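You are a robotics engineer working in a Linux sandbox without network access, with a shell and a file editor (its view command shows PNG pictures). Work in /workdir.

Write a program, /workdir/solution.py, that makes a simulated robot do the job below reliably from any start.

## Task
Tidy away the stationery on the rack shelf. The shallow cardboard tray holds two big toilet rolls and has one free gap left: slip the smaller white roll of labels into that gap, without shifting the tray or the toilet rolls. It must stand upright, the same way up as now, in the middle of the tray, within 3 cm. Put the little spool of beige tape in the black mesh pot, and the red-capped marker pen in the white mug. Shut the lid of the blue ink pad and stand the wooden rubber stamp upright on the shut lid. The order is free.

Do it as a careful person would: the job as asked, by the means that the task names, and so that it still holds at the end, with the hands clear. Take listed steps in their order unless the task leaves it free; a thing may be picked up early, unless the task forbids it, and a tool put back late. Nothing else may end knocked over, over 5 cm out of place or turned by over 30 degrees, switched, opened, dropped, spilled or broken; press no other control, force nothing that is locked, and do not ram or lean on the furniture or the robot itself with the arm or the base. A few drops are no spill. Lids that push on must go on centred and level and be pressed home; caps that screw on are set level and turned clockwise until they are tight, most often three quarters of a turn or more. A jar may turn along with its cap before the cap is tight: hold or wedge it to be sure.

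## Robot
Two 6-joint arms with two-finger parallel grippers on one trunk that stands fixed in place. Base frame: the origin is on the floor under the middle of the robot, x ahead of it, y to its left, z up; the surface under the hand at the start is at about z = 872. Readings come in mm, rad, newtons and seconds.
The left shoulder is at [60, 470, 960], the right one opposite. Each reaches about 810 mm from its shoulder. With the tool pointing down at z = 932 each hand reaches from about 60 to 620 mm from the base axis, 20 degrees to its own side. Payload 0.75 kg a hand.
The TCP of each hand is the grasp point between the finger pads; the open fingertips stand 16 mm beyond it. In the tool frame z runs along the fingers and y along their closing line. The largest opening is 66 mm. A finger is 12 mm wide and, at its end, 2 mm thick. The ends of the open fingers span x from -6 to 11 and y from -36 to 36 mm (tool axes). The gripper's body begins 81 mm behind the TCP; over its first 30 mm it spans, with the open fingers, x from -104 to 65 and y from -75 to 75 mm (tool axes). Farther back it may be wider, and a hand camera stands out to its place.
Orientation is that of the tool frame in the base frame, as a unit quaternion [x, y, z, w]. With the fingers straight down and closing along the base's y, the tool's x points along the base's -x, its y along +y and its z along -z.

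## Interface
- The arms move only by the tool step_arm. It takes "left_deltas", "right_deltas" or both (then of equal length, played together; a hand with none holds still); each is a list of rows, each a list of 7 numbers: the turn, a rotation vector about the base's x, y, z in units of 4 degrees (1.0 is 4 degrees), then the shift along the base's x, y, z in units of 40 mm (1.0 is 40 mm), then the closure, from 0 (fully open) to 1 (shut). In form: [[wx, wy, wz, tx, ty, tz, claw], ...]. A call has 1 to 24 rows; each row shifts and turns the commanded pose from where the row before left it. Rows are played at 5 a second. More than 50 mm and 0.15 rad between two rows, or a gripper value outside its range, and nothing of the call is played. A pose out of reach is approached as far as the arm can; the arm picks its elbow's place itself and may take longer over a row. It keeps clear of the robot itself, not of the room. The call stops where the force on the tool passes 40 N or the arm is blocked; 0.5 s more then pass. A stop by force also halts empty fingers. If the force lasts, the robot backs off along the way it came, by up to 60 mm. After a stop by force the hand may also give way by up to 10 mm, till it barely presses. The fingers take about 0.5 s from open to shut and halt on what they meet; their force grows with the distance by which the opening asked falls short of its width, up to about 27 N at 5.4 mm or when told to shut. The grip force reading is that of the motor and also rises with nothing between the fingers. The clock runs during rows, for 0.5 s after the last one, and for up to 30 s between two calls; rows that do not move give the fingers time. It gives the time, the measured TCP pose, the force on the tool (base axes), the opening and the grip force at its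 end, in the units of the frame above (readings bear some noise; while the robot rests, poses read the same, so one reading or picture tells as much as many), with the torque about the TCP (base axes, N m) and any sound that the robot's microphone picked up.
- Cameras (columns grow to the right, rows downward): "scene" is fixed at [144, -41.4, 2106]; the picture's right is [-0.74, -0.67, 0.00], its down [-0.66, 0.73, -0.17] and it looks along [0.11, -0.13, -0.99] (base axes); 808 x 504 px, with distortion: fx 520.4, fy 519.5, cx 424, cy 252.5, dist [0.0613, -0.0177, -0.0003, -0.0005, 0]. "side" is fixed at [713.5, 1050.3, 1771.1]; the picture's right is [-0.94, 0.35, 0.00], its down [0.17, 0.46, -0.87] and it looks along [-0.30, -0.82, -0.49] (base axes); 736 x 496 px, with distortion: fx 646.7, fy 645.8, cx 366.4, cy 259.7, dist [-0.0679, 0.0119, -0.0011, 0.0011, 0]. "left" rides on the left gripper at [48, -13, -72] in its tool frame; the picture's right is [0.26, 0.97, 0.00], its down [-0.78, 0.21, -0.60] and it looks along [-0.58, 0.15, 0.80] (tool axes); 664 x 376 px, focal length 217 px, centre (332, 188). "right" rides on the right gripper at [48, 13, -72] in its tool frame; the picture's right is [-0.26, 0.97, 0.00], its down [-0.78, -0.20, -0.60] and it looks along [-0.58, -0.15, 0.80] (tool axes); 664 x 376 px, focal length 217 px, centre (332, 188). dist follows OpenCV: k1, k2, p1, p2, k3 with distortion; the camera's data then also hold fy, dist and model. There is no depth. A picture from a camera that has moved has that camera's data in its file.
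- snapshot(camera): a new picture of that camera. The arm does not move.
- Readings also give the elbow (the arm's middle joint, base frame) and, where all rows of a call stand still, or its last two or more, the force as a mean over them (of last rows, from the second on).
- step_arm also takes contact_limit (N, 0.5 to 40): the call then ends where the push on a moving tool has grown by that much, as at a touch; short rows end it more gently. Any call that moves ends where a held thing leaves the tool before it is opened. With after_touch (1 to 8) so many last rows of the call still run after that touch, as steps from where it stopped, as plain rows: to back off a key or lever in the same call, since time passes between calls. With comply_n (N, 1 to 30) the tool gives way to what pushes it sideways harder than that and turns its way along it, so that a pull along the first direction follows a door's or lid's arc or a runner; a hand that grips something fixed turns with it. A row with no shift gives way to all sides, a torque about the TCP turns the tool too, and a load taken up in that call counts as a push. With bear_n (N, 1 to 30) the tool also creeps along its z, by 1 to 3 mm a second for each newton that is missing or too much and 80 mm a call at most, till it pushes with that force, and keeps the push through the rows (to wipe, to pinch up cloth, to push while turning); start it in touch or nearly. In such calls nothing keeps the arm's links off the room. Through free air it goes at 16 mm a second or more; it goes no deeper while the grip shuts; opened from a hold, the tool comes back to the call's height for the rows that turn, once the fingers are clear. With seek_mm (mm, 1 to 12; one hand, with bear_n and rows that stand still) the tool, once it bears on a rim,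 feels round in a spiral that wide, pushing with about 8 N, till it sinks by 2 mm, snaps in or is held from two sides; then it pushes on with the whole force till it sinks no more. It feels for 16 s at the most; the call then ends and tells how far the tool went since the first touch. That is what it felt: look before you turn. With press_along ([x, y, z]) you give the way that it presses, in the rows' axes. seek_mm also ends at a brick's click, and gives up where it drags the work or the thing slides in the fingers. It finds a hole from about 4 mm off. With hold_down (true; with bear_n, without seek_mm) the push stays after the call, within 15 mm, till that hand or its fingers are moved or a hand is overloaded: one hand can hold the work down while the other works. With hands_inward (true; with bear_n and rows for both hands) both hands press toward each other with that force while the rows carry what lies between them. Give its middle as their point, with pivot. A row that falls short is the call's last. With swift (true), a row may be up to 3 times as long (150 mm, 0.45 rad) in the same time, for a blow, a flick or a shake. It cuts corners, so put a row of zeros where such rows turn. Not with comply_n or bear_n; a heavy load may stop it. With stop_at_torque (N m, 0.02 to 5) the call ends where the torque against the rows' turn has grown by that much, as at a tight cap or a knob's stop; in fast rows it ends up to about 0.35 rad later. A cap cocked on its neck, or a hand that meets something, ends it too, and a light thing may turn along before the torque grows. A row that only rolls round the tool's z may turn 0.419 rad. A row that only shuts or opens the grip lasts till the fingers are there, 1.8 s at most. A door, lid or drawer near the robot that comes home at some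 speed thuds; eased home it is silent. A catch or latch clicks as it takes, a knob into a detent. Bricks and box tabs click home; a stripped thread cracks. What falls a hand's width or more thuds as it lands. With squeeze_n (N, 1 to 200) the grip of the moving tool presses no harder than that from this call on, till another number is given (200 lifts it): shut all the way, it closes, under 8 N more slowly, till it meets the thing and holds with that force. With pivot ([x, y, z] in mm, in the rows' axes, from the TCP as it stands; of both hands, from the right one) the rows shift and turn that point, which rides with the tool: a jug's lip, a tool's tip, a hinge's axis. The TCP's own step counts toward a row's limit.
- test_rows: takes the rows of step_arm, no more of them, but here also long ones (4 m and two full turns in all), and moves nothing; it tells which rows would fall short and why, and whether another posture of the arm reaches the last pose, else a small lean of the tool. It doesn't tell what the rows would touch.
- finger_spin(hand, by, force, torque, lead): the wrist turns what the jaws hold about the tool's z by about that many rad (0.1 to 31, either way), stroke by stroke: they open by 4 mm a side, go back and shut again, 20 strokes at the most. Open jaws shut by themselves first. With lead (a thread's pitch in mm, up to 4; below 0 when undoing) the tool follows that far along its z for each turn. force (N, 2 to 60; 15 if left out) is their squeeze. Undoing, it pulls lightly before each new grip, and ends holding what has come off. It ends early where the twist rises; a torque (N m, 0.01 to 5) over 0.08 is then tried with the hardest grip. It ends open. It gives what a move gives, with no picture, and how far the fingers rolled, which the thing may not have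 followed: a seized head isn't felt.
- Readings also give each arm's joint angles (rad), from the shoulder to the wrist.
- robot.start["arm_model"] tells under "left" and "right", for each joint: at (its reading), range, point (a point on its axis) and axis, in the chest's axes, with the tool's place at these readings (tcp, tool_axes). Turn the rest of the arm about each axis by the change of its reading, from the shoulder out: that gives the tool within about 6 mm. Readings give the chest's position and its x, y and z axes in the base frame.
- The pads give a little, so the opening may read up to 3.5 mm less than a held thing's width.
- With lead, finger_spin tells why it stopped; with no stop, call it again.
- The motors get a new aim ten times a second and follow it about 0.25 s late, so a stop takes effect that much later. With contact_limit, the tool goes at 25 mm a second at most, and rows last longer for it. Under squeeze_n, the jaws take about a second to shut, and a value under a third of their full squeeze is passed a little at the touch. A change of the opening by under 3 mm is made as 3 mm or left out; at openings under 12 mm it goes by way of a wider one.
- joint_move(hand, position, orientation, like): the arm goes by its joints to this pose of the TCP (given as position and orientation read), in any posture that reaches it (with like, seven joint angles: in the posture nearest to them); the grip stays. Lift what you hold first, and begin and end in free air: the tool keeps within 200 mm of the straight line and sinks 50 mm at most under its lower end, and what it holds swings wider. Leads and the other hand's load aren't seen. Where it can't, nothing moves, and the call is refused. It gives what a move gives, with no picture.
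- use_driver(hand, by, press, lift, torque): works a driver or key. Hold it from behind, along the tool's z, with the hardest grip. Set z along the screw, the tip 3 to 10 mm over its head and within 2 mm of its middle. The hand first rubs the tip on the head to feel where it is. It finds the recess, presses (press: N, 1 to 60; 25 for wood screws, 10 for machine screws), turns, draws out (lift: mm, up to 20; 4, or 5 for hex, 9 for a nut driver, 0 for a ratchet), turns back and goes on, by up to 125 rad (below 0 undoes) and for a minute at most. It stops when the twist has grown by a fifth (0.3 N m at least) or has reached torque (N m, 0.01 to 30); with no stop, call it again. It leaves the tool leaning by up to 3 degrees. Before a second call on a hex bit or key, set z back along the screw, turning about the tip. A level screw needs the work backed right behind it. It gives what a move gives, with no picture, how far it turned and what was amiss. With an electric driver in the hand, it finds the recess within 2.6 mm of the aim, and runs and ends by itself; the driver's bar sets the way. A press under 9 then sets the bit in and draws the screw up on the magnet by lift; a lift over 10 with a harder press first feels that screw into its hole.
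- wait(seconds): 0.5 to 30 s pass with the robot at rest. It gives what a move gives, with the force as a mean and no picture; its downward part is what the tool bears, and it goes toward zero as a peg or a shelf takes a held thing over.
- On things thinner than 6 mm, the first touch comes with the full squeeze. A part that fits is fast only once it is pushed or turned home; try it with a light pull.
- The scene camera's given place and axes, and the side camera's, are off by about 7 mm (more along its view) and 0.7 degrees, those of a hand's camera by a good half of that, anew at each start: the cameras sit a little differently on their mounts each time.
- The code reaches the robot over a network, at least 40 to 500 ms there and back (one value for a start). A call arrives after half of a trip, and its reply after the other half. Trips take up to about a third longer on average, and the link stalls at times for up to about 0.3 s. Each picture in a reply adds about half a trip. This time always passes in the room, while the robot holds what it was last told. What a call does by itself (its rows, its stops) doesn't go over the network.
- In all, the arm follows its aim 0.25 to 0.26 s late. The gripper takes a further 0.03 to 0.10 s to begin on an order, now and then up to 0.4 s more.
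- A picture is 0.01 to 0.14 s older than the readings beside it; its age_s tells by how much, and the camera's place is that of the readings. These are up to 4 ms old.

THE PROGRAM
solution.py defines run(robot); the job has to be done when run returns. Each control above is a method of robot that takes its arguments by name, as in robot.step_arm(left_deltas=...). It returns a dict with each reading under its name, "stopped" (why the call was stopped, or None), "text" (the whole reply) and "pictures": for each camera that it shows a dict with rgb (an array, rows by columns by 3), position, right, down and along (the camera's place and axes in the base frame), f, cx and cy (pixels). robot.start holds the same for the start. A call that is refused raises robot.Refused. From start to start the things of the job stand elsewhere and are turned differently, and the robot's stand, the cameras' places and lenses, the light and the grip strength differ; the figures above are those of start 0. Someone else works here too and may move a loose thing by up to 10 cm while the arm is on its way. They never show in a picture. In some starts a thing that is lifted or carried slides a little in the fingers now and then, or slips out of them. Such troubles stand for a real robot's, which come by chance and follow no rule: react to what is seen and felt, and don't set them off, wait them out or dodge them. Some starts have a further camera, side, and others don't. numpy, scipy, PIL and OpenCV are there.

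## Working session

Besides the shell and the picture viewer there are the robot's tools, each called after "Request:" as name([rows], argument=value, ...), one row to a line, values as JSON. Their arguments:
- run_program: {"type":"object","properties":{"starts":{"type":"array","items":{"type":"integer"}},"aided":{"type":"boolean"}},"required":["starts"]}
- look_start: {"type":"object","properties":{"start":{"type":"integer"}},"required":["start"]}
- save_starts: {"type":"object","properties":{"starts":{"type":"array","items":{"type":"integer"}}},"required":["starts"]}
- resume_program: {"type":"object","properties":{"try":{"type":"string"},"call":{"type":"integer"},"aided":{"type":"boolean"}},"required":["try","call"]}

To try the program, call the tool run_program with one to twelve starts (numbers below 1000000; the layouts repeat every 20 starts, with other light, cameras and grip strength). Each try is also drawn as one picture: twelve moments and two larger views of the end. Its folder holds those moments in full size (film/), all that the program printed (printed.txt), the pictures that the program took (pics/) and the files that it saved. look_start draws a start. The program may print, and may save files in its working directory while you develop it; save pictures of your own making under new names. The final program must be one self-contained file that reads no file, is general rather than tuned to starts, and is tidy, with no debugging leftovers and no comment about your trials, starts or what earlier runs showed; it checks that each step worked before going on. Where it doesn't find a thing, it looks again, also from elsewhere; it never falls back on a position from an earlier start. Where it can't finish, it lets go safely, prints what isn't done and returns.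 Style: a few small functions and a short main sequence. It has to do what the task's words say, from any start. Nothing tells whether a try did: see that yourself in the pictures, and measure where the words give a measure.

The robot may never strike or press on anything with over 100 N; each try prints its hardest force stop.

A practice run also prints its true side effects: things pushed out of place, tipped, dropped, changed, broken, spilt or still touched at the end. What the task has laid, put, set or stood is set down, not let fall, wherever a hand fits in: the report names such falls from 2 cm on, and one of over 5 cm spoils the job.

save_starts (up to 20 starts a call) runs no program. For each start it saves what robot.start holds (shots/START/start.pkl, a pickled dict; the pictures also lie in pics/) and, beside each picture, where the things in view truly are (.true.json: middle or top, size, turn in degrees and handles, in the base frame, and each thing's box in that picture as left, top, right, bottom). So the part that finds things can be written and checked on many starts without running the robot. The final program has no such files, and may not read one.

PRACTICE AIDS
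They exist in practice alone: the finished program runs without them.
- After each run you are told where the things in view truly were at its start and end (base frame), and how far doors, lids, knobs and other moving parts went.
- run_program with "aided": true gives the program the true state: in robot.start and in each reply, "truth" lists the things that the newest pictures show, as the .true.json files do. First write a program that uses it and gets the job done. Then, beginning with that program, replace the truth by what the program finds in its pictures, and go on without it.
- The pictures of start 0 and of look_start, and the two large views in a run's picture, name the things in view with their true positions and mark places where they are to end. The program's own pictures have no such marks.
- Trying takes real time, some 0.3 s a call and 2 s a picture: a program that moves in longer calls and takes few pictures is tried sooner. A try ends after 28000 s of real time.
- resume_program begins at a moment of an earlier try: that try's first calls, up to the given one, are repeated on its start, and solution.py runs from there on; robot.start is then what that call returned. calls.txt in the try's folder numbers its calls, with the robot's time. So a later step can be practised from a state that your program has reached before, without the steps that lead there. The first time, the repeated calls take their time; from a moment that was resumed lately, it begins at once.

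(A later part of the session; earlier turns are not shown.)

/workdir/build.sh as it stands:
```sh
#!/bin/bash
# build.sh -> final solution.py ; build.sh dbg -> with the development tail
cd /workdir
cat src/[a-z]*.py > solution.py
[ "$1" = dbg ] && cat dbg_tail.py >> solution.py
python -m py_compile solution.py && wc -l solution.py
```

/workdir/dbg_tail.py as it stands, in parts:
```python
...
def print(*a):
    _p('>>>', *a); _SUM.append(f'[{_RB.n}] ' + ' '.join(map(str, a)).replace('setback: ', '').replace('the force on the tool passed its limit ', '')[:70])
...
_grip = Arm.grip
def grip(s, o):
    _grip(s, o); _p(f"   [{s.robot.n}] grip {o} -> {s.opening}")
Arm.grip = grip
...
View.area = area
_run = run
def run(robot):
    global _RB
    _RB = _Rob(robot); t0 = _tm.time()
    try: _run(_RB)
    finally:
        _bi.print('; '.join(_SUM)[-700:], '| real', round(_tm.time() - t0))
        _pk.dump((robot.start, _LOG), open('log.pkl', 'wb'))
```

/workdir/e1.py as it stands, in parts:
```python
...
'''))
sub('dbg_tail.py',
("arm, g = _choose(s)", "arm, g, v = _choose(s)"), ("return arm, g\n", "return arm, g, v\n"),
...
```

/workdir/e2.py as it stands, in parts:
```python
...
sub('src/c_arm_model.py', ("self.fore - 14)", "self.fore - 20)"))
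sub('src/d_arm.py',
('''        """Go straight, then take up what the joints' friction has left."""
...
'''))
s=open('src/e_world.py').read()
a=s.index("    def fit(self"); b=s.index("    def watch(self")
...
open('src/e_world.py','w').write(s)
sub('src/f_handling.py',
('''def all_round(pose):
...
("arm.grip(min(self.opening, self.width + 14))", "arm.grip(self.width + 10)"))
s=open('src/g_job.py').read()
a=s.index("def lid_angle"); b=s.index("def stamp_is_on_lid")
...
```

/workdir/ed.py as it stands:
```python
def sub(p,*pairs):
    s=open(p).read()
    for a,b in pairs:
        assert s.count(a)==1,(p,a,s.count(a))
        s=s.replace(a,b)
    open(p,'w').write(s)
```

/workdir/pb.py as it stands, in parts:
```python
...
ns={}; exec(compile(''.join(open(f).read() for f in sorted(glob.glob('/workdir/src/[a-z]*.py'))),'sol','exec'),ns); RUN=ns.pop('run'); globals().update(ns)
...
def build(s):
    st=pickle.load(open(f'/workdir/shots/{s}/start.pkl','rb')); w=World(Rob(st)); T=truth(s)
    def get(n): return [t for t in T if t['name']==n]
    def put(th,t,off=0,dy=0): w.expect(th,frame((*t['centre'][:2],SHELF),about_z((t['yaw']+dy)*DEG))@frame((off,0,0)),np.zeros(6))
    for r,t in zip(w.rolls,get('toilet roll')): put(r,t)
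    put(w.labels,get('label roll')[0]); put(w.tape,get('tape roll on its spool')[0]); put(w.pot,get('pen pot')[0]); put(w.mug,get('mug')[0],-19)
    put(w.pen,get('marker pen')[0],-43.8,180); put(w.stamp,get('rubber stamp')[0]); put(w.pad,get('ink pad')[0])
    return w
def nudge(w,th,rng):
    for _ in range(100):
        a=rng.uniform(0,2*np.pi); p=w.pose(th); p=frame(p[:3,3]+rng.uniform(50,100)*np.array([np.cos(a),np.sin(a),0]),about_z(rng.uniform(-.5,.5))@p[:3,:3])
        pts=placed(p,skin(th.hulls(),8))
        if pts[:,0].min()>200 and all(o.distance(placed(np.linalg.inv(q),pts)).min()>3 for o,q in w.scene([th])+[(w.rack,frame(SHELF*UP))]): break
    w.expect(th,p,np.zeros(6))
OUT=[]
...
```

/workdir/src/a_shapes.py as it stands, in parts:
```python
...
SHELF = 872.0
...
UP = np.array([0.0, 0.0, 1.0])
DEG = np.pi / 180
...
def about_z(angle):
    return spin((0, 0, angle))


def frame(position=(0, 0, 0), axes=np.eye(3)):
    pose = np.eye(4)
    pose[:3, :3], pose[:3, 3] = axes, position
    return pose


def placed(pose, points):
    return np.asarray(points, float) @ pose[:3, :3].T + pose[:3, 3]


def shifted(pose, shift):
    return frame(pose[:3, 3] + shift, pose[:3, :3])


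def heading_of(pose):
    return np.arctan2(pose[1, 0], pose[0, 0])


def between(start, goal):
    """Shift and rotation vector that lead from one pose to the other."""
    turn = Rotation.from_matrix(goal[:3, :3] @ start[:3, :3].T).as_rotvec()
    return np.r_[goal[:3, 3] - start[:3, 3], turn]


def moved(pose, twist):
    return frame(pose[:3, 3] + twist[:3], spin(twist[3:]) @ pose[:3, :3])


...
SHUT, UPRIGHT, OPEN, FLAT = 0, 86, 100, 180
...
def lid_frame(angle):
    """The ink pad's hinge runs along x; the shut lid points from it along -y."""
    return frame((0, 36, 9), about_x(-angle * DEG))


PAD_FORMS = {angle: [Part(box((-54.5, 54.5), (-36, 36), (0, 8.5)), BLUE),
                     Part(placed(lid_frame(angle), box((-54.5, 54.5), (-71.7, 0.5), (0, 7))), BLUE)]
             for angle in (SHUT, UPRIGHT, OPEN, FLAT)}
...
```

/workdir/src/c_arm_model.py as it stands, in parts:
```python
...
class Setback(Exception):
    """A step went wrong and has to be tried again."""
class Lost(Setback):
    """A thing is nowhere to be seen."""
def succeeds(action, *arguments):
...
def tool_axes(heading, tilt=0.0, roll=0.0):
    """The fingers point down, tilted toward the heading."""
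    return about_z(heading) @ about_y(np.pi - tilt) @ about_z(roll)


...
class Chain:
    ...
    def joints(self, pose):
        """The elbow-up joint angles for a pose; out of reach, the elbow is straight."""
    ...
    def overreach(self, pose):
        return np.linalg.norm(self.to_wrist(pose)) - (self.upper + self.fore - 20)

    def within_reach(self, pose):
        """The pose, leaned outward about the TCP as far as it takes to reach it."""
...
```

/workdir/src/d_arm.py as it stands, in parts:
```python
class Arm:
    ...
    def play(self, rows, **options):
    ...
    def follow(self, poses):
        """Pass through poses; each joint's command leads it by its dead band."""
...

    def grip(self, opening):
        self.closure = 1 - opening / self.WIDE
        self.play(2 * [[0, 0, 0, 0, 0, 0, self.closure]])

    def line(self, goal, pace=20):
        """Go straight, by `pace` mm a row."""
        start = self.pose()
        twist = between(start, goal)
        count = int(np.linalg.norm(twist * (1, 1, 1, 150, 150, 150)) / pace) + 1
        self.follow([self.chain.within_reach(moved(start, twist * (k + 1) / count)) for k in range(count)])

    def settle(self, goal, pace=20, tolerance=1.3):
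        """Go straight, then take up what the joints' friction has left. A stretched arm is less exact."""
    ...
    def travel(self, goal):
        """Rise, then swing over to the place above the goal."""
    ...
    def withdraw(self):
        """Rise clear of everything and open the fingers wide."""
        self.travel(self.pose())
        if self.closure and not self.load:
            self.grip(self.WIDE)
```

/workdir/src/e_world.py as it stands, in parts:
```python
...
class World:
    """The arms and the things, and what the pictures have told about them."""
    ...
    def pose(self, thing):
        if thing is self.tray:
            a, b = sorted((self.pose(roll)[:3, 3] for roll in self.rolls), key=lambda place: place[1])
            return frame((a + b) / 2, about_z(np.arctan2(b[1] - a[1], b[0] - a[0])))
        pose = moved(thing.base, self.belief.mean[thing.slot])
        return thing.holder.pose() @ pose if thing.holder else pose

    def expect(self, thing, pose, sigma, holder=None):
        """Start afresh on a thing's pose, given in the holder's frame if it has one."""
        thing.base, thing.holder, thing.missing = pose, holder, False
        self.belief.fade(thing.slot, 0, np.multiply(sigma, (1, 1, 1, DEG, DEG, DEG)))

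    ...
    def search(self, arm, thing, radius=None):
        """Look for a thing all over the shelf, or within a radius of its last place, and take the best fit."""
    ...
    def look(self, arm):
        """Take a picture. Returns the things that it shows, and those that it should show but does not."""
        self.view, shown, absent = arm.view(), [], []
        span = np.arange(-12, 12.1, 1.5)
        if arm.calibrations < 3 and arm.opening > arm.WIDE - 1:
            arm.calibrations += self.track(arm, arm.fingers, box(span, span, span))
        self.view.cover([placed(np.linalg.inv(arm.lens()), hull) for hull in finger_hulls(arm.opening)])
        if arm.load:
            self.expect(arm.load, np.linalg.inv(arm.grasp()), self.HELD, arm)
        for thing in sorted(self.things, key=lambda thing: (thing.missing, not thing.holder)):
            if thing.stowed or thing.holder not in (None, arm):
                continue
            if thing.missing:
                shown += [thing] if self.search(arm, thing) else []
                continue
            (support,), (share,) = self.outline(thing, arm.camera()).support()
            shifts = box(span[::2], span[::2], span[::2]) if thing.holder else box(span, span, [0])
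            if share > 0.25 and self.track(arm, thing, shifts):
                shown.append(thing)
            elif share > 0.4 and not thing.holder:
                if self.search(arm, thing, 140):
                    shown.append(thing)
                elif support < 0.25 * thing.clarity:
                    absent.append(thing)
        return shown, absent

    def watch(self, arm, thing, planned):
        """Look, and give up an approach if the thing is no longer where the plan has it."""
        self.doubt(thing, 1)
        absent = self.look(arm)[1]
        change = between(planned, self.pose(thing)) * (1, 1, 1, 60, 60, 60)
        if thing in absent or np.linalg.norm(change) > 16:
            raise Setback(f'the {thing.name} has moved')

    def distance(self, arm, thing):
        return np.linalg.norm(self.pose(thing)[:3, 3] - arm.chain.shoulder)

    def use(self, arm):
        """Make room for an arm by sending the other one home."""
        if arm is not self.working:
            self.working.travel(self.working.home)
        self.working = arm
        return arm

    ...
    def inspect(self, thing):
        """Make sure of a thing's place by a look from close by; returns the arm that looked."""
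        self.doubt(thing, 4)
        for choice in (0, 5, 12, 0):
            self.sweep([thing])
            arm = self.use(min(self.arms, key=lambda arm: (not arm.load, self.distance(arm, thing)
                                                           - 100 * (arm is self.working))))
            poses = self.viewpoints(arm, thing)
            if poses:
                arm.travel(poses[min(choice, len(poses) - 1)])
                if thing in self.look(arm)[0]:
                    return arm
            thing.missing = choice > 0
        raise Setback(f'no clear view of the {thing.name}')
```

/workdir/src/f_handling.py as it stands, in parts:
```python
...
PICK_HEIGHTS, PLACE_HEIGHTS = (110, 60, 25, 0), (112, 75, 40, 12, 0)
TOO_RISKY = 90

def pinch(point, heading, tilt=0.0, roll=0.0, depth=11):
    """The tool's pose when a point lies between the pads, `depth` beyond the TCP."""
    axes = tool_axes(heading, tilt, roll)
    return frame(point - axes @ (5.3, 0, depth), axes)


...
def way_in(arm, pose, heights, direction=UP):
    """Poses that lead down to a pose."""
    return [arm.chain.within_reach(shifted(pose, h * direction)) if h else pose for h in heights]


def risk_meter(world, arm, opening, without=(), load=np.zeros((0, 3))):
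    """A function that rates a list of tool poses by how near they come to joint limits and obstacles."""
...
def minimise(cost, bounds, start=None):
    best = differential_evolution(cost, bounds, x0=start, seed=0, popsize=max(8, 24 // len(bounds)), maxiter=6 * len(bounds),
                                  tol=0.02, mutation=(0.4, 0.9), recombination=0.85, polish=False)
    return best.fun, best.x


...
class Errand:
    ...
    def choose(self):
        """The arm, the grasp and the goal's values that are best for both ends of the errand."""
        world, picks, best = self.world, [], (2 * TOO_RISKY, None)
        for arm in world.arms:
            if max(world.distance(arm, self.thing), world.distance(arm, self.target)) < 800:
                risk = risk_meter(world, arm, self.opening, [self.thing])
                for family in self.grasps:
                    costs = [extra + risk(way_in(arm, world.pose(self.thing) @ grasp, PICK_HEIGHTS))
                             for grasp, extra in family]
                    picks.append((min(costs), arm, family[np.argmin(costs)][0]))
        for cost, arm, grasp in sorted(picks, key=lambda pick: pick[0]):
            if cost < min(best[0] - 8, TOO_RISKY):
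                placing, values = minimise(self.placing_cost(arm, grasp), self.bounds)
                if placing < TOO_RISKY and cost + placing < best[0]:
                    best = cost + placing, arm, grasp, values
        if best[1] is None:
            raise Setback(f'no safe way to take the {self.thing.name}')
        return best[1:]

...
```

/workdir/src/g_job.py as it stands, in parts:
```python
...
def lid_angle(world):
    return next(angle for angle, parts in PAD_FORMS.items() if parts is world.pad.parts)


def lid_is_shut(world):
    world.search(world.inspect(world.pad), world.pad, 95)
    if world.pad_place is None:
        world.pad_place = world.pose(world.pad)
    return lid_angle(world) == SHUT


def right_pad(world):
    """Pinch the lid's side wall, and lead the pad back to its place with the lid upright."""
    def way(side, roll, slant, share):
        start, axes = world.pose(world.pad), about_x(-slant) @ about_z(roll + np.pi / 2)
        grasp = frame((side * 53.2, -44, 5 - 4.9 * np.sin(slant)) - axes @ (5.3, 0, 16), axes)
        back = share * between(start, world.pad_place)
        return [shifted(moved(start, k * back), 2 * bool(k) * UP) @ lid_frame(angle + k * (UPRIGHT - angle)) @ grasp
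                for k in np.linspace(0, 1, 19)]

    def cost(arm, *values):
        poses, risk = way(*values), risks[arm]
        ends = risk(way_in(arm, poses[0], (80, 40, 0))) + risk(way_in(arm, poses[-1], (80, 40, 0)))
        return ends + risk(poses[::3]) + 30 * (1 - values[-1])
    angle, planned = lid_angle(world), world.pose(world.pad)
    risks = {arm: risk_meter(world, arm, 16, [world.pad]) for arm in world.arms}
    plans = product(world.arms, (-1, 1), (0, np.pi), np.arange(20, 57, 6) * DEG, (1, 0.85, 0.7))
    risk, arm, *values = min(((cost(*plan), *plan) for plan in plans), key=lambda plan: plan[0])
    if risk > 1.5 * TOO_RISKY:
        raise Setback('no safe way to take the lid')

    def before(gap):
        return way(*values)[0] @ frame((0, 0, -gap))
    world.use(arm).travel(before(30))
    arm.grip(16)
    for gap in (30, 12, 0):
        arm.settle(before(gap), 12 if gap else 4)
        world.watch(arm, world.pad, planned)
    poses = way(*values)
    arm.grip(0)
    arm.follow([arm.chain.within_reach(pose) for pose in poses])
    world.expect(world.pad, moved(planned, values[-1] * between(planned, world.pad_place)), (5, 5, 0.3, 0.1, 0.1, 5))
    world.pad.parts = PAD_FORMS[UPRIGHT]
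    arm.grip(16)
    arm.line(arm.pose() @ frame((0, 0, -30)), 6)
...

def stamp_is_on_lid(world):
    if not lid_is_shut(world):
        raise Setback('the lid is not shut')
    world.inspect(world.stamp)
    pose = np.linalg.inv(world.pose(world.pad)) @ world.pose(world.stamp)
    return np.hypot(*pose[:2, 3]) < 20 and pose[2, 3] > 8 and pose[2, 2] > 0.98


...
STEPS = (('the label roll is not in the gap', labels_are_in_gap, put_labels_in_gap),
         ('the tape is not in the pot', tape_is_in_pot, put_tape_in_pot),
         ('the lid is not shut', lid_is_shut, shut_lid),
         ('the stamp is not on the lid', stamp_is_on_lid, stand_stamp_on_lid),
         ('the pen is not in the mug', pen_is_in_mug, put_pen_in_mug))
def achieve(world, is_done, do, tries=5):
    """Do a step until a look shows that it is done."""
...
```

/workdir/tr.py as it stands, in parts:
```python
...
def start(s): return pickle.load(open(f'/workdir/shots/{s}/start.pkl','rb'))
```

```bash
cd /workdir && python nud.py 015; sed -n '/^\[8[0-9]\]/,/^\[12[0-9]\]/p' runs/015_start7/dbg.txt | cut -c1-200 | head -70; cat my/pb_n1.txt | awk '{print $1,$2,$3,$4,$5,$6,$7,$8,$9,$10,$11,$12}' | awk '$3=="FAIL" || $5>30 || $10>50'; wc -l my/pb_n1.txt
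```

```text
015_start5 [103]thud@z37
015_start6 [97]thud@z32
015_start7 [110]thud@z39
015_start8 [105]thud@z33; [170]SLIP@z120
[85] r3 [ 520.  -98. 1041.] w66 9s: toil .66/.4 mesh .68/1.0
        T tape [ 535. -109.  896.] tilt 28/1 err [ 4.3 10.9 35.2] | mesh [ 541. -103.  921.] tilt 0/0 err [-1.8  4.1  0.3]
      area 1992
[87] r3 [ 398.   45. 1044.] w66 1s: ink  .83/1.0@100 mesh .64/.3 stam .82/.9
        T tape [ 535. -109.  896.] tilt 28/1 err [ 4.3 10.9 35.2] | mesh [ 541. -103.  921.] tilt 0/0 err [-2.5  4.6  0.3]
      plan 13.6 [-1.59, 0.34, 0.91]
   [91] grip 0 -> 0.0
   [94] settle x3 err [ 0.1 -0.4 -0.4] F[ 7. -4. -3.]
[95] l0 [499. 116. 995.] w0 7s: !ink  -.06/.6@100
        T tape [ 535. -109.  896.] tilt 28/1 err [ 4.3 10.9 35.2] | mesh [ 541. -103.  921.] tilt 0/0 err [-2.4  4.6  0.3]
>>> setback: the ink pad has moved
   [98] grip 66.0 -> 65.9
[101] l1 [ 439.   61. 1047.] w66 1s: ink  .85/.9@100
        T tape [ 535. -109.  896.] tilt 28/1 err [ 4.3 10.9 35.2] | mesh [ 541. -103.  921.] tilt 0/0 err [-1.9  3.9  0.3]
      plan 12.5 [-1.21, 0.32, -2.39]
   [103] grip 0 -> 0.0
   [104] settle x1 err [ 1.5 -0.7  0.7] F[ 24. -17.   5.]
[105] l1 [510. 121. 995.] w0 1s: ink  .84/.8@100
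        T tape [ 535. -109.  896.] tilt 28/1 err [ 4.3 10.9 35.2] | mesh [ 541. -103.  921.] tilt 0/0 err [-2.   3.9  0.3]
   [106] settle x1 err [-0.6  1.7 -1.2] F[ 23. -14.   2.]
[107] l1 [504. 121. 967.] w0 1s: ink  .81/.7@100
        T tape [ 535. -109.  896.] tilt 28/1 err [ 4.3 10.9 35.2] | mesh [ 541. -103.  921.] tilt 0/0 err [-2.1  4.   0.3]
   [108] settle x1 err [ 0.9 -0.2 -0.1] F[ 4. -4.  6.]
[109] l1 [505. 119. 937.] w0 1s: ink  .76/.5@100
        T tape [ 535. -109.  896.] tilt 28/1 err [ 4.3 10.9 35.2] | mesh [ 541. -103.  921.] tilt 0/0 err [-2.1  4.   0.3]
   [110] t=237.5 heard: thud
   [114] grip 66.0 -> 65.6
[116] l2 [ 439.   54. 1040.] w66 1s: ink  .76/1.0@0
        T tape [ 535. -109.  896.] tilt 28/1 err [ 4.3 10.9 35.2] | mesh [ 541. -103.  921.] tilt 0/0 err [-2.2  4.1  0.3]
[118] l3 [ 440.   58. 1042.] w66 1s: ink  .75/1.0@0
        T tape [ 535. -109.  896.] tilt 28/1 err [ 4.3 10.9 35.2] | mesh [ 541. -103.  921.] tilt 0/0 err [-2.4  4.3  0.3]
[121] r3 [ 417.  -69. 1036.] w66 1s: toil .57/.5 ink  .79/.7@0 labe .60/.4 mesh .48/1.0 stam .84/1.0
13 tape r pick 1 t30 o-202 | place 56 t41 o-1
77 my/pb_n1.txt
```

View /workdir/runs/015_start8/film.png

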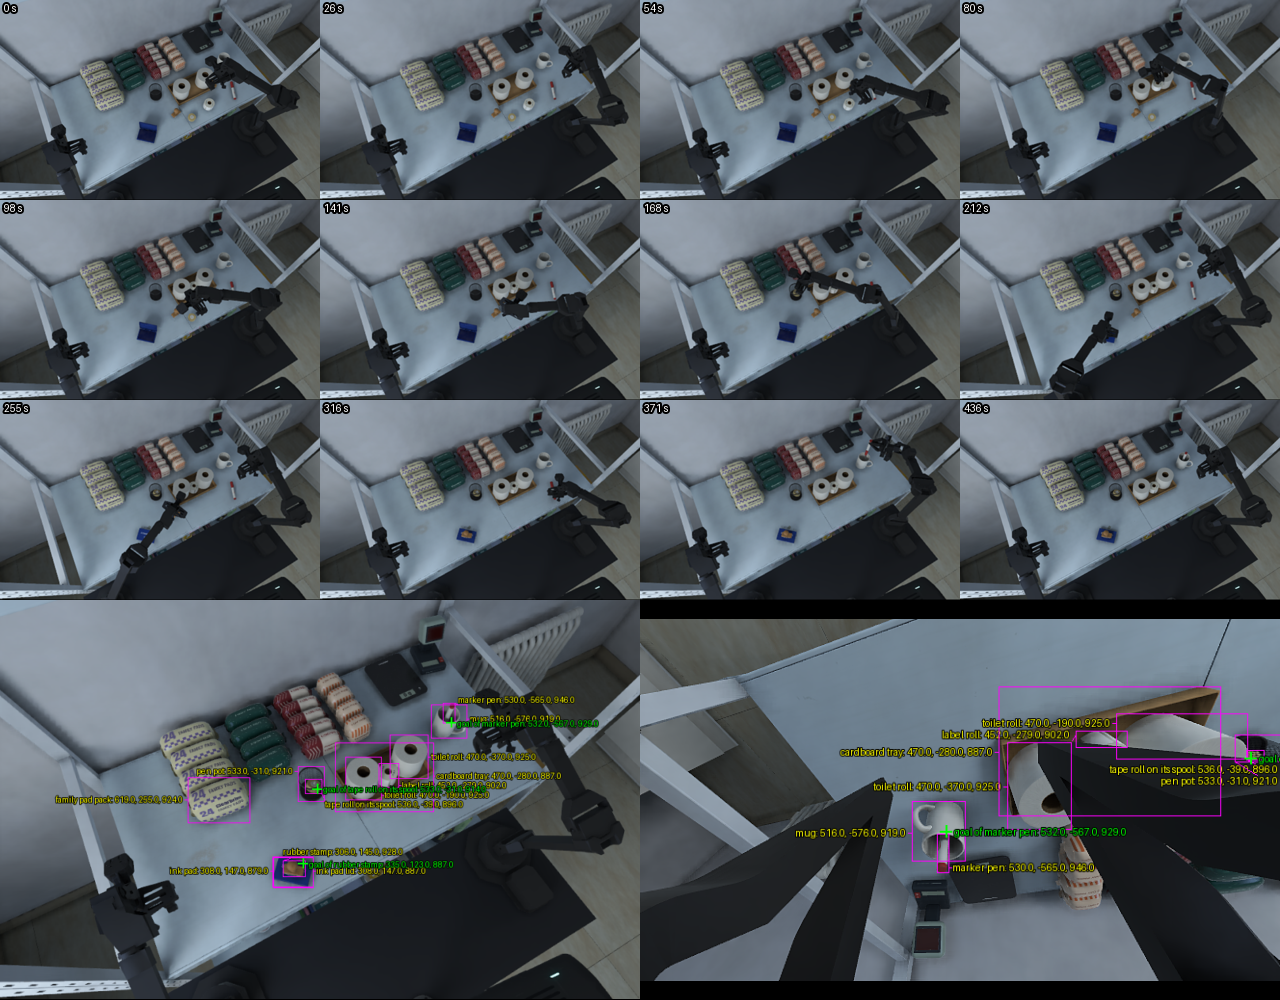

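```bash
cd /workdir && export OMP_NUM_THREADS=1 && python - <<'E'
from ed import sub
sub('src/e_world.py',("""            arm = self.use(min(self.arms, key=lambda arm: (not arm.load, self.distance(arm, thing)
                                                           - 100 * (arm is self.working))))""","""            arm = self.use(min(self.arms, key=lambda arm: (not arm.load, self.distance(arm, thing))))"""))
E
cat > pb2.py <<'E'
"""right_pad feasibility"""
from pb import *
class Stop(Exception): pass
import builtins
def mn(*a,**k):
    r=builtins.min(*a,**k)
    if isinstance(r,tuple) and len(r)==6:
        OUT.append(r); raise Stop
    return r
ns['min']=mn
for s in eval(sys.argv[1]):
  for form in (FLAT,OPEN):
    w=build(s); rng=np.random.default_rng(int(sys.argv[2])*100+s)
    w.expect(w.labels,w.pose(w.tray)@frame((0,15,4)),np.zeros(6)); w.tape.missing=True
    w.pad_place=w.pose(w.pad); w.pad.parts=PAD_FORMS[form]; nudge(w,w.pad,rng); OUT.clear(); t0=time.time()
    try: right_pad(w)
    except Stop: pass
    r=OUT[0]; print(s,form,w.pose(w.pad)[:2,3].round(),w.pad_place[:2,3].round(),f'{np.degrees(heading_of(w.pose(w.pad))):.0f} risk {r[0]:.0f}',r[1].side,r[2],f'{r[3]:.1f} {np.degrees(r[4]):.0f}',r[5],f'{time.time()-t0:.0f}s',flush=True)
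E
python pb2.py "range(20)" 1
```

```text
0 180 [424.  32.] [383. 101.] 75 risk 109 left 1 3.1 56 1 1s
0 100 [424.  32.] [383. 101.] 75 risk 303 left 1 0.0 56 1 1s
1 180 [431.  99.] [367. 123.] 170 risk 846 left 1 0.0 20 1 1s
1 100 [431.  99.] [367. 123.] 170 risk 4 left 1 0.0 56 1 1s
2 180 [430. 189.] [388. 122.] 169 risk 15 left 1 3.1 38 1 2s
2 100 [430. 189.] [388. 122.] 169 risk 4 left 1 0.0 56 1 1s
3 180 [353. 181.] [376. 124.] -123 risk 590 left 1 0.0 20 1 2s
3 100 [353. 181.] [376. 124.] -123 risk 3 left 1 0.0 56 1 1s
4 180 [476. 123.] [428.  74.] 66 risk 2643 right -1 0.0 38 1 2s
4 100 [476. 123.] [428.  74.] 66 risk 2711 left 1 0.0 56 0.7 2s
5 180 [300.  -5.] [364.  71.] 179 risk 2818 left 1 0.0 20 0.7 2s
5 100 [300.  -5.] [364.  71.] 179 risk 3 left -1 3.1 56 1 1s
6 180 [419.  17.] [367.  23.] -11 risk 2079 left -1 3.1 56 0.7 2s
6 100 [419.  17.] [367.  23.] -11 risk 5 right -1 3.1 56 1 2s
7 180 [453. -22.] [460.  52.] -61 risk 2282 left -1 3.1 32 0.85 2s
7 100 [453. -22.] [460.  52.] -61 risk 7 right -1 0.0 44 1 2s
8 180 [359.  83.] [309. 147.] -153 risk 2526 left 1 0.0 20 1 1s
8 100 [359.  83.] [309. 147.] -153 risk 4 left 1 0.0 56 1 1s
9 180 [316. 112.] [355.  42.] -169 risk 1305 left -1 0.0 20 0.85 1s
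9 100 [316. 112.] [355.  42.] -169 risk 3 left 1 0.0 56 1 1s
10 180 [361. 166.] [423. 167.] 174 risk 6 left 1 0.0 20 1 2s
10 100 [361. 166.] [423. 167.] 174 risk 4 left 1 0.0 56 1 1s
11 180 [462.  63.] [510. 137.] 90 risk 1824 left 1 0.0 56 0.85 2s
11 100 [462.  63.] [510. 137.] 90 risk 785 left 1 0.0 56 0.85 2s
12 180 [419. 107.] [478. 111.] -157 risk 1940 left 1 0.0 20 1 1s
12 100 [469.  59.] [478. 111.] -157 risk 4 left 1 0.0 56 1 1s
13 180 [491. 114.] [439.  89.] 110 risk 6 left 1 0.0 38 1 1s
13 100 [491. 114.] [439.  89.] 110 risk 5 left 1 0.0 56 1 1s
14 180 [402. 135.] [357.  98.] 97 risk 5 left 1 0.0 32 1 1s
14 100 [349.  41.] [357.  98.] 121 risk 3 left 1 3.1 56 1 1s
15 180 [335.  -5.] [359.  72.] -152 risk 3416 right 1 0.0 20 0.7 1s
15 100 [335.  -5.] [359.  72.] -152 risk 3 left -1 0.0 56 1 1s
16 180 [406. 164.] [430.  90.] -112 risk 2330 left 1 0.0 20 1 1s
16 100 [474. 173.] [430.  90.] -75 risk 3 left -1 0.0 56 1 1s
17 180 [336.  88.] [384.  30.] -101 risk 53 left -1 0.0 20 1 1s
17 100 [425. -11.] [384.  30.] -84 risk 5 left -1 3.1 56 1 1s
18 180 [483. 105.] [395. 146.] 99 risk 6 left 1 3.1 44 1 1s
18 100 [483. 105.] [395. 146.] 99 risk 6 left 1 0.0 56 1 1s
19 180 [468. 204.] [414. 135.] 161 risk 7 left 1 3.1 44 1 1s
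19 100 [497. 111.] [414. 135.] -154 risk 3 left 1 0.0 56 1 1s
```

```bash
cd /workdir && export OMP_NUM_THREADS=1 && python nud.py 007 008 009 010; python - <<'E'
from pb import *
w=build(0); a=w.left; c=a.chain; print(c.upper,c.fore,c.hand,c.shoulder)
for s in range(20):
    w=build(s); P=w.pose(w.pad); out=[]
    for arm in w.arms:
        v=P[:3,3]-arm.chain.shoulder; out.append(f'{arm.side} d{np.hypot(*v[:2]):.0f} hinge side vs radial {(np.degrees(np.arctan2(P[1,1],P[0,1])-np.arctan2(v[1],v[0]))+180)%360-180:.0f}')
    print(s,P[:2,3].round(),round(np.degrees(heading_of(P))),out)
# max inward tilt by distance
for d in (350,400,450,500,550,600):
    best=None
    for t in range(-40,60,2):
        p=frame(c.shoulder*(1,1,0)+(d,0,SHELF+65),tool_axes(0,-t*DEG)); q=c.joints(p)
        if c.overreach(p)<0 and q[4]<2.12: best=t
    print(d,best)
E
python - <<'E'
import pickle
st=pickle.load(open('/workdir/shots/0/start.pkl','rb')); print(st['arm_model']['left']['range'])
E
```

```text
305.8661145011 300.0690753809862 199.80250248683072 [ 59.9 469.8 960.1]
0 [383. 101.] 87 ['right d656 hinge side vs radial 116', 'left d490 hinge side vs radial -134']
1 [367. 123.] 154 ['right d668 hinge side vs radial -179', 'left d463 hinge side vs radial -68']
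2 [388. 122.] 150 ['right d677 hinge side vs radial 179', 'left d478 hinge side vs radial -73']
3 [376. 124.] -105 ['right d673 hinge side vs radial -77', 'left d469 hinge side vs radial 33']
4 [428.  74.] 51 ['right d657 hinge side vs radial 85', 'left d541 hinge side vs radial -172']
5 [364.  71.] -158 ['right d621 hinge side vs radial -129', 'left d501 hinge side vs radial -15']
6 [367.  23.] 11 ['right d581 hinge side vs radial 43', 'left d542 hinge side vs radial 157']
7 [460.  52.] -37 ['right d658 hinge side vs radial 0', 'left d578 hinge side vs radial 99']
8 [309. 147.] -131 ['right d665 hinge side vs radial -109', 'left d408 hinge side vs radial 11']
9 [355.  42.] -151 ['right d591 hinge side vs radial -121', 'left d520 hinge side vs radial -6']
10 [423. 167.] 152 ['right d733 hinge side vs radial -178', 'left d473 hinge side vs radial -78']
11 [510. 137.] 112 ['right d756 hinge side vs radial 149', 'left d560 hinge side vs radial -122']
12 [478. 111.] -175 ['right d716 hinge side vs radial -139', 'left d551 hinge side vs radial -44']
13 [439.  89.] 130 ['right d675 hinge side vs radial 164', 'left d538 hinge side vs radial -95']
14 [357.  98.] 125 ['right d641 hinge side vs radial 153', 'left d476 hinge side vs radial -94']
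15 [359.  72.] -155 ['right d619 hinge side vs radial -126', 'left d498 hinge side vs radial -12']
16 [430.  90.] -101 ['right d671 hinge side vs radial -68', 'left d530 hinge side vs radial 35']
17 [384.  30.] -90 ['right d596 hinge side vs radial -57', 'left d546 hinge side vs radial 54']
18 [395. 146.] 112 ['right d701 hinge side vs radial 141', 'left d466 hinge side vs radial -114']
19 [414. 135.] -172 ['right d701 hinge side vs radial -142', 'left d488 hinge side vs radial -39']
350 52
400 42
450 34
500 16
550 2
600 -12
[[-3.05433, 3.05433], [-1.81514, 1.22173], [0.0, 0.0], [0.03491, 3.10669], [-3.05433, 3.05433], [-1.8326, 2.19911], [-3.05433, 3.05433]]Traceback (most recent call last):
  File "/workdir/nud.py", line 11, in <module>
    for t in r.get('truth') or []:
             ^^^^^
AttributeError: 'numpy.ndarray' object has no attribute 'get'
```

```bash
cd /workdir && export OMP_NUM_THREADS=1 && python nud.py 009 010; sed -n '/^\[20[0-9]\]/,/^\[22[0-9]\]/p' runs/010_start8/dbg.txt | cut -c1-170 | grep -v '^        T' | head -30; sed -n '203,222p' runs/010_start8/calls.txt | cut -c1-150; ls runs/013_start8; cat runs/013_start8/printed.txt | head
```

```text
009_start0 [107]thud@z35
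009_start1 [103]thud@z34
009_start2 [23-24]label rol 63mm 4deg; [46]SLIP@z134; [130-131]pen pot 14mm 0deg; [135-136]pen pot 7mm 1deg; [149-150]pen pot 13mm 2deg; [171-172]pen pot 14mm -2deg; [178-179]pen pot 8mm 0deg; [179-180]tape roll 64mm 0deg; [179-180]pen pot 63mm 0deg; [180-181]tape roll 12mm 1deg; [180-181]pen pot 12mm 0deg; [183-184]tape roll 54mm -24deg; [183-184]pen pot 56mm -24deg; [187-188]tape roll 74mm 43deg; [187-188]pen pot 51mm 41deg; 
009_start3 [20-21]label rol 64mm -1deg; [21-22]label rol 12mm 0deg; [22-23]label rol 18mm 0deg; [94]SLIP@z99; [108]thud@z35
010_start2 [34]SLIP@z182; [127]thud@z34; [182-183]marker pe 60mm 0deg; [183-184]marker pe 8mm -1deg
010_start4 [262]thud@z31
010_start5 [23-24]label rol 70mm 14deg; [121]thud@z35
010_start6 [93]thud@z33
010_start7 [97]thud@z37
010_start8 [127]SLIP@z205; [207-208]ink pad 96mm -24deg
[202] l3 [ 318.  132. 1038.] w66 1s: toil .46/.4 toil .56/.8 ink  .91/1.0@100 mesh .47/1.0 stam .68/.4
      plan 4.3 [2.5, 0.07, -3.04]
[205] l3 [364.  96. 988.] w66 1s: ink  .83/.6@100 mesh .42/.9
   [206] grip 0 -> 0.0
   [207] settle x1 err [ 0.8 -0.2  1. ] F[ 2. -4.  6.]
   [211] grip 66.0 -> 65.9
[213] l3 [ 318.  130. 1040.] w66 3s: toil .46/.4 toil .56/.8 mesh .48/1.0 stam .69/.5 !ink  .00/1.0@0
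[215] l3 [ 306.  165. 1083.] w66 2s: toil .59/.7 toil .56/.8 ink  .63/1.0@0 mark .77/1.0 stam .82/1.0
[217] l3 [ 376.  154. 1037.] w66 2s: toil .67/.3 toil .51/.8 labe .42/.3 mesh .54/.9 mark .77/1.0 stam .88/1.0 !ink  .43/1.0@0
[219] l3 [ 361.  188. 1047.] w66 1s: ink  .58/1.0@0 mesh .51/1.0
[222] r3 [ 362.  -68. 1037.] w66 1s: toil .57/.8 ink  .74/.3@0 mesh .57/.6 stam .87/1.0
203 437.7 s step_arm
204 439.2 s step_arm
205 439.3 s snapshot
206 441.0 s step_arm
207 442.8 s step_arm
208 447.9 s step_arm
209 448.9 s step_arm
210 451.0 s step_arm
211 452.4 s step_arm
212 453.9 s step_arm
213 454.0 s snapshot
214 458.8 s step_arm
215 458.9 s snapshot
216 462.1 s step_arm
217 462.2 s snapshot
218 466.4 s step_arm
219 466.5 s snapshot
220 470.2 s step_arm
221 474.4 s step_arm
222 474.6 s snapshot
calls.txt
film
film.png
pics
printed.txt
solution.py
```

```bash
cd /workdir && export OMP_NUM_THREADS=1 && cp -r src my/src_v15 && python - <<'E'
s=open('src/g_job.py').read()
a=s.index('def lid_is_shut(world):'); b=s.index('def stamp_is_on_lid(world):')
new='''def lid_is_shut(world):
    world.search(world.inspect(world.pad), world.pad, 95)
    return lid_angle(world) == SHUT


def approach_pad(world, stroke, bounds, opening):
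    """Plan a stroke of the fingers at the ink pad and bring them to its start; returns the arm and the stroke.

    `stroke(values)` gives the tool's poses and their cost, for values within `bounds`."""
    def plan(arm):
        past_all, past_others = risk_meter(world, arm, opening), risk_meter(world, arm, opening, [world.pad])

        def cost(values):
            poses, extra = stroke(values)
            return extra + past_all(way_in(arm, poses[0], PICK_HEIGHTS)) + past_others(poses[::4])
        return *minimise(cost, bounds), arm
    plans = [plan(arm) for arm in world.arms if world.distance(arm, world.pad) < REACH]
    risk, values, arm = min(plans, key=lambda item: item[0], default=(np.inf, None, None))
    if risk > TOO_RISKY:
        raise Setback('no safe way to the ink pad')
    planned = world.pose(world.pad)
    world.use(arm).travel(shifted(stroke(values)[0][0], PICK_HEIGHTS[0] * UP))
    arm.grip(opening)
    for height in (55, 30, 0):
        arm.settle(shifted(stroke(values)[0][0], height * UP), 12, 2)
        world.watch(arm, world.pad, planned)
    return arm, [arm.chain.within_reach(pose) for pose in stroke(values)[0]]


def raise_lid(world):
    """A lid that lies flat is pinched by its side wall, so lightly that it can turn between the fingers."""
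    def stroke(values):
        side, roll, first, last = values
        pad, poses = world.pose(world.pad), []
        for angle, lean in np.linspace((FLAT, first), (UPRIGHT, last), 20):
            tip = placed(lid_frame(angle), (np.copysign(53.2, side), -44, 4))
            poses.append(pad @ pinch(tip, np.pi / 2, lean, np.pi * (roll > 0), depth=16))
        return [poses[0] @ frame((0, 0, -14)), *poses], 8 * (first - last) + 20 * abs(first) + 15
    arm, poses = approach_pad(world, stroke, [(-1, 1), (-1, 1), (-0.7, 0.7), (0.3, 1.3)], 16)
    arm.settle(poses[1], 4)
    arm.grip(0, squeeze=2)
    arm.follow(poses[2:])
    arm.grip(16)
    arm.line(arm.pose() @ frame((0, 0, -30)), 6)
    world.pad.parts = PAD_FORMS[UPRIGHT]
    arm.withdraw()


def shut_lid(world):
    """The shut fingertips come down behind the lid and lead it round its hinge."""
    def stroke(values):
        tips = [placed(world.pose(world.pad) @ lid_frame(angle), (0, -54, 8)) for angle in np.linspace(122, 0, 21)]
        return [pinch(tip + 5 * np.sin(values[1]) * UP, *values, depth=16) for tip in tips], 20 * values[1]
    if lid_angle(world) == FLAT:
        return raise_lid(world)
    arm, poses = approach_pad(world, stroke, [(-np.pi, np.pi), (0, 0.7), (-np.pi, np.pi)], 0)
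    arm.follow(poses)
    arm.line(poses[-1])
    world.pad.parts = PAD_FORMS[SHUT]
    arm.withdraw()


def pad_is_in_place(world):
    if not lid_is_shut(world):
        raise Lost('the lid is not shut')
    astray = between(world.pad_place, world.pose(world.pad))
    return np.linalg.norm(astray[:3]) < 38 and abs(np.sin(astray[5])) < 0.4


def push_pad_back(world):
    """The open fingers push against one side of the shut pad."""
    def stroke(values):
        side, roll, tilt = values
        pad, heading = world.pose(world.pad), round(side) * np.pi / 2
        facing, back = pad[:3, :3] @ about_z(heading), between(pad, world.pad_place)
        ahead, aside, _ = back[:3] @ facing
        ahead = max(ahead, 10)
        shift = facing @ (ahead, np.clip(aside, -0.4 * ahead, 0.4 * ahead), 0)
        twist = np.r_[shift, 0, 0, np.clip(np.arctan(np.tan(back[5])), -ahead / 150, ahead / 150)]
        tip = about_z(heading) @ (-8 - (36 if round(side) % 2 else 54.5), 0, 7)
        pusher = pinch(tip, heading, tilt, np.pi * (roll > 0), depth=16)
        poses = [moved(pad, share * twist) @ pusher for share in np.linspace(0, 1, 20)]
        return [shifted(poses[0], -16 * facing[:, 0]), *poses], 0.5 * np.linalg.norm(back[:3] - shift)
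    arm, poses = approach_pad(world, stroke, [(-2.49, 1.49), (-1, 1), (-0.4, 0.6)], 46)
    before = world.pose(world.pad)
    arm.follow(poses[1:])
    world.expect(world.pad, poses[-1] @ np.linalg.inv(poses[1]) @ before, (8, 8, 0.3, 0.1, 0.1, 8))
    arm.line(poses[-3])
    arm.withdraw()


'''
s=s[:a]+new+s[b:]
s=s.replace("""         ('the stamp is not on the lid',""","""         ('the ink pad is out of its place', pad_is_in_place, push_pad_back),
         ('the stamp is not on the lid',""")
open('src/g_job.py','w').write(s)
from ed import sub
sub('src/f_handling.py',("TOO_RISKY = 90","TOO_RISKY, REACH = 90, 800"),("world.distance(arm, self.target)) < 800","world.distance(arm, self.target)) < REACH"))
sub('src/d_arm.py',("""    def grip(self, opening):
        self.closure = 1 - opening / self.WIDE
        self.play(2 * [[0, 0, 0, 0, 0, 0, self.closure]])""","""    def grip(self, opening, squeeze=200):
        self.closure = 1 - opening / self.WIDE
        self.play(2 * [[0, 0, 0, 0, 0, 0, self.closure]], squeeze_n=squeeze)"""))
sub('src/e_world.py',("""        return shown, absent
""","""        if self.pad_place is None and self.pad in shown:
            self.pad_place = self.pose(self.pad)
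        return shown, absent
"""))
sub('dbg_tail.py',("""def grip(s, o):
    _grip(s, o);""","""def grip(s, o, **k):
    _grip(s, o, **k);"""))
E
cat > pb2.py <<'E'
"""feasibility of the strokes at the pad"""
from pb import *
class Stop(Exception): pass
_m=minimise
def mn(c,b,*a):
    r=_m(c,b,*a); OUT.append(f'{r[0]:.0f} {r[1]}'); return r
ns['minimise']=mn
def stop(*a): raise Stop
World.use=stop
for s in eval(sys.argv[1]):
  for name in sys.argv[3].split(','):
    form,f={'raise':(FLAT,raise_lid),'shut':(OPEN,shut_lid),'push':(SHUT,push_pad_back)}[name]
    w=build(s); rng=np.random.default_rng(int(sys.argv[2])*100+s)
    w.expect(w.labels,w.pose(w.tray)@frame((0,15,4)),np.zeros(6)); w.tape.missing=True
    w.pad_place=w.pose(w.pad); w.pad.parts=PAD_FORMS[form]; nudge(w,w.pad,rng); OUT.clear(); t0=time.time(); res='ok'
    try: f(w)
    except Stop: pass
    except Setback: res='FAIL'
    print(s,name,res,w.pose(w.pad)[:2,3].round(),f'{np.degrees(heading_of(w.pose(w.pad))):.0f}',*OUT,f'{time.time()-t0:.0f}s',flush=True)
E
(python pb2.py "range(20)" 1 raise > my/o1.txt &  python pb2.py "range(20)" 1 push > my/o2.txt; wait); cat my/o1.txt my/o2.txt
```

```text
0 raise ok [424.  32.] 75 224 [-0.41 -0.46  0.05  0.3 ] 24 [ 0.19 -0.35 -0.    0.3 ] 5s
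1 raise ok [431.  99.] 170 1408 [ 0.11 -0.39 -0.22  0.3 ] 10 [ 0.75 -0.04  0.    1.3 ] 5s
2 raise ok [430. 189.] 169 2219 [ 0.64 -0.32 -0.43  0.3 ] 9 [ 0.72 -0.72  0.    1.3 ] 4s
3 raise ok [353. 181.] -123 2287 [ 0.53 -0.41 -0.21  0.32] 13 [ 0.65 -0.1  -0.    0.59] 3s
4 raise ok [476. 123.] 66 2461 [-0.37 -0.48 -0.47  0.3 ] 42 [ 0.8   0.15 -0.03  0.3 ] 5s
5 raise ok [300.  -5.] 179 15 [0.55 0.85 0.   0.3 ] 20 [0.11 0.52 0.15 0.73] 3s
6 raise ok [419.  17.] -11 34 [-0.16 -0.94  0.51  0.77] 21 [-0.77 -0.81 -0.01  0.3 ] 4s
7 raise ok [453. -22.] -61 41 [-0.3   0.92  0.62  0.77] 44 [-0.55 -0.85  0.5   1.02] 4s
8 raise ok [359.  83.] -153 615 [ 0.72 -0.49 -0.    0.3 ] 17 [ 0.03 -0.79  0.1   0.59] 5s
9 raise ok [316. 112.] -169 1368 [ 0.07 -0.64 -0.7   0.3 ] 12 [-0.87 -0.    0.    1.29] 7s
10 raise ok [361. 166.] 174 1689 [ 0.88 -0.45 -0.3   0.3 ] 10 [ 0.69 -0.41 -0.    1.3 ] 5s
11 raise ok [462.  63.] 90 1013 [-0.5  -0.66 -0.28  0.3 ] 20 [ 0.33 -0.41 -0.    0.3 ] 3s
12 raise ok [419. 107.] -157 1124 [ 0.21 -0.22 -0.2   0.3 ] 18 [ 0.2  -0.36  0.13  0.63] 4s
13 raise ok [491. 114.] 110 1756 [-0.36 -0.28 -0.4   0.3 ] 15 [ 0.2  -0.46 -0.    0.34] 3s
14 raise ok [402. 135.] 97 1278 [-0.29 -0.58 -0.43  0.3 ] 12 [ 0.21 -0.53  0.    0.8 ] 3s
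15 raise ok [335.  -5.] -152 14 [ 0.83 -0.43 -0.    0.46] 27 [ 0.75 -0.42  0.38  0.66] 3s
16 raise ok [406. 164.] -112 2176 [0.73 0.11 0.68 1.03] 16 [0.63 0.63 0.03 0.96] 3s
17 raise ok [336.  88.] -101 33 [0.75 0.32 0.41 0.96] 10 [-0.15 -0.37  0.    1.29] 5s
18 raise ok [483. 105.] 99 1546 [-0.52 -0.69 -0.52  0.3 ] 16 [ 0.89 -0.6   0.    0.3 ] 5s
19 raise ok [468. 204.] 161 2589 [ 0.3  -0.96 -0.61  0.3 ] 9 [ 0.32 -0.19 -0.    1.3 ] 4s
0 push ok [424.  32.] 75 145 [ 0.49 -0.27  0.22] 24 [ 1.21  0.03 -0.4 ] 6s
1 push ok [431.  99.] 170 428 [-1.23 -0.37  0.45] 34 [ 1.    0.65 -0.  ] 3s
2 push ok [430. 189.] 169 708 [-1.06 -0.35  0.6 ] 0 [ 1.14  0.71 -0.  ] 3s
3 push ok [353. 181.] -123 34 [-1.61 -0.27  0.6 ] 8 [ 1.02 -0.17  0.03] 2s
4 push ok [476. 123.] 66 54 [ 0.06 -0.4   0.58] 35 [-0.72 -0.62  0.21] 2s
5 push ok [300.  -5.] 179 19 [-0.58  0.52  0.2 ] 19 [-1.2   0.73 -0.29] 3s
6 push ok [419.  17.] -11 35 [0.57 0.15 0.32] 25 [-0.61  0.69  0.18] 2s
7 push ok [453. -22.] -61 848 [ 0.66 -0.46  0.37] 41 [-0.18 -0.49  0.34] 2s
8 push ok [359.  83.] -153 42 [-1.71  0.16  0.32] 1 [-0.92  0.28 -0.14] 2s
9 push ok [316. 112.] -169 48 [-0.71  0.45  0.46] 1 [ 1.31 -0.44  0.01] 2s
10 push ok [361. 166.] 174 32 [-1.01  0.72  0.6 ] 1 [-1.78 -0.58  0.  ] 2s
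11 push ok [462.  63.] 90 67 [-1.22  0.1   0.6 ] 30 [-0.89  0.37  0.35] 3s
12 push ok [507.  55.] 174 693 [-2.01  0.16  0.6 ] 34 [-2.31  0.71  0.26] 3s
13 push ok [491. 114.] 110 209 [-1.27  0.82  0.6 ] 29 [-1.69  0.11  0.37] 3s
14 push ok [349.  41.] 121 19 [-0.86  0.56  0.16] 12 [ 0.4   0.12 -0.32] 3s
15 push ok [335.  -5.] -152 18 [-1.96  0.54  0.14] 20 [-2.11  0.95 -0.01] 1s
16 push ok [474. 173.] -75 1910 [0.57 0.78 0.6 ] 49 [0.73 0.38 0.01] 4s
17 push ok [425. -11.] -84 33 [ 1.34 -0.9   0.27] 33 [-0.14  0.77  0.2 ] 3s
18 push ok [483. 105.] 99 711 [-1.06  0.72  0.6 ] 52 [-1.06  0.1   0.1 ] 4s
19 push ok [497. 111.] -154 113 [-2.02  0.28  0.6 ] 47 [-1.72  0.16  0.15] 3s
```

```bash
cd /workdir && export OMP_NUM_THREADS=1 && python - <<'E'
from ed import sub
sub('src/g_job.py',("0.5 * np.linalg.norm(back[:3] - shift)","0.8 * np.linalg.norm(back[:3] - shift)"))
sub('dbg_tail.py',("""    try: _run(_RB)
""","""    try: _mode(_RB)
"""),("""_run = run
""","""_run = run
def _mode(rb):
    import os
    if not os.path.exists('/workdir/my/mode.py'): return _run(rb)
    exec(open('/workdir/my/mode.py').read(), globals()); mode(rb)
"""))
E
cat > my/mode_resume.py <<'E'
def mode(rb):
    rb.start = _pk.load(open('/workdir/runs/010_start8/log.pkl','rb'))[0]
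    w = World(rb)
    for arm in w.arms: arm.play([[0]*7])
    w.working = w.left
    w.pad_place = frame((309,147,SHELF), about_z(-131*DEG))
    w.pad.base = w.pad_place; w.labels.stowed = w.tape.stowed = True
    succeeds(w.sweep, [w.pad, w.stamp, w.pot, *w.rolls])
    print([c for c, a, b in STEPS[2:5] if not achieve(w, a, b)])
E
cp my/mode_resume.py my/mode.py; ./build.sh dbg
```

```text
1312 solution.py
```

Request:
resume_program(try="010_start8", call=213, aided=true)

```text
start 8: the program ran to its end; ended at 770 s after 122 calls; force stops 0; side effects: ink pad was pushed out of place; picture: runs/016_start8/film.png
truly, at the start (base frame, mm): label roll middle [299.0, -302.0, 898.0], turned 140.0 degrees; delivery tray top [470.0, -280.0, 876.0], turned -90.0 degrees; tape roll on its spool middle [275.0, -158.0, 893.0], turned 0.0 degrees; pen pot middle [533.0, -31.0, 921.0], turned -104.0 degrees; marker pen middle [313.0, -517.0, 881.0], turned -25.0 degrees; mug middle [516.0, -576.0, 919.0], turned -149.0 degrees; ink pad lid middle [346.0, 115.0, 916.0], turned to 100.2 degrees (shut 0.0, open 180.0); rubber stamp middle [350.0, -85.0, 911.0], turned -79.0 degrees; ink pad middle [309.0, 147.0, 879.0], turned -131.0 degrees; toilet roll middle [470.0, -370.0, 925.0], turned -90.0 degrees; toilet roll middle [470.0, -190.0, 925.0], turned -90.0 degrees; cardboard tray middle [470.0, -280.0, 887.0], turned -90.0 degrees; day pad pack middle [660.0, -281.0, 914.0], turned -87.0 degrees; family pad pack middle [619.0, 255.0, 924.0], turned -93.0 degrees
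truly, at the end (base frame, mm): label roll middle [447.0, -278.0, 902.0], turned -46.0 degrees; tape roll on its spool middle [524.0, -35.0, 896.0], turned -20.0 degrees; pen pot middle [533.0, -31.0, 921.0], turned -104.0 degrees; marker pen middle [313.0, -517.0, 881.0], turned -25.0 degrees; mug middle [516.0, -576.0, 919.0], turned -149.0 degrees; ink pad lid middle [316.0, 260.0, 875.0], turned to 180.0 degrees (shut 0.0, open 180.0); rubber stamp middle [350.0, -85.0, 911.0], turned -78.0 degrees; ink pad middle [281.0, 324.0, 879.0], turned -151.0 degrees; toilet roll middle [470.0, -370.0, 925.0], turned -90.0 degrees; family pad pack middle [619.0, 255.0, 924.0], turned -93.0 degrees; cardboard tray middle [470.0, -280.0, 887.0], turned -90.0 degrees; toilet roll middle [470.0, -190.0, 925.0], turned -90.0 degrees; family pad pack middle [701.0, 256.0, 924.0], turned -92.0 degrees
truly, parts that move: ink pad lid turns from 0 (shut) to 180 (open) degrees: 100.2 at the start, 100.2 to 180 on the way, 180 at the end
[116] the lid is not shut; [117] the lid is not shut; [118] the lid is not shut; [119] the lid is not shut; [120] the lid is not shut; [121] the lid is not shut; [122] the lid is not shut; [122] ['the lid is not shut', 'the ink pad is out of its place', 'the stamp  | real 266
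```

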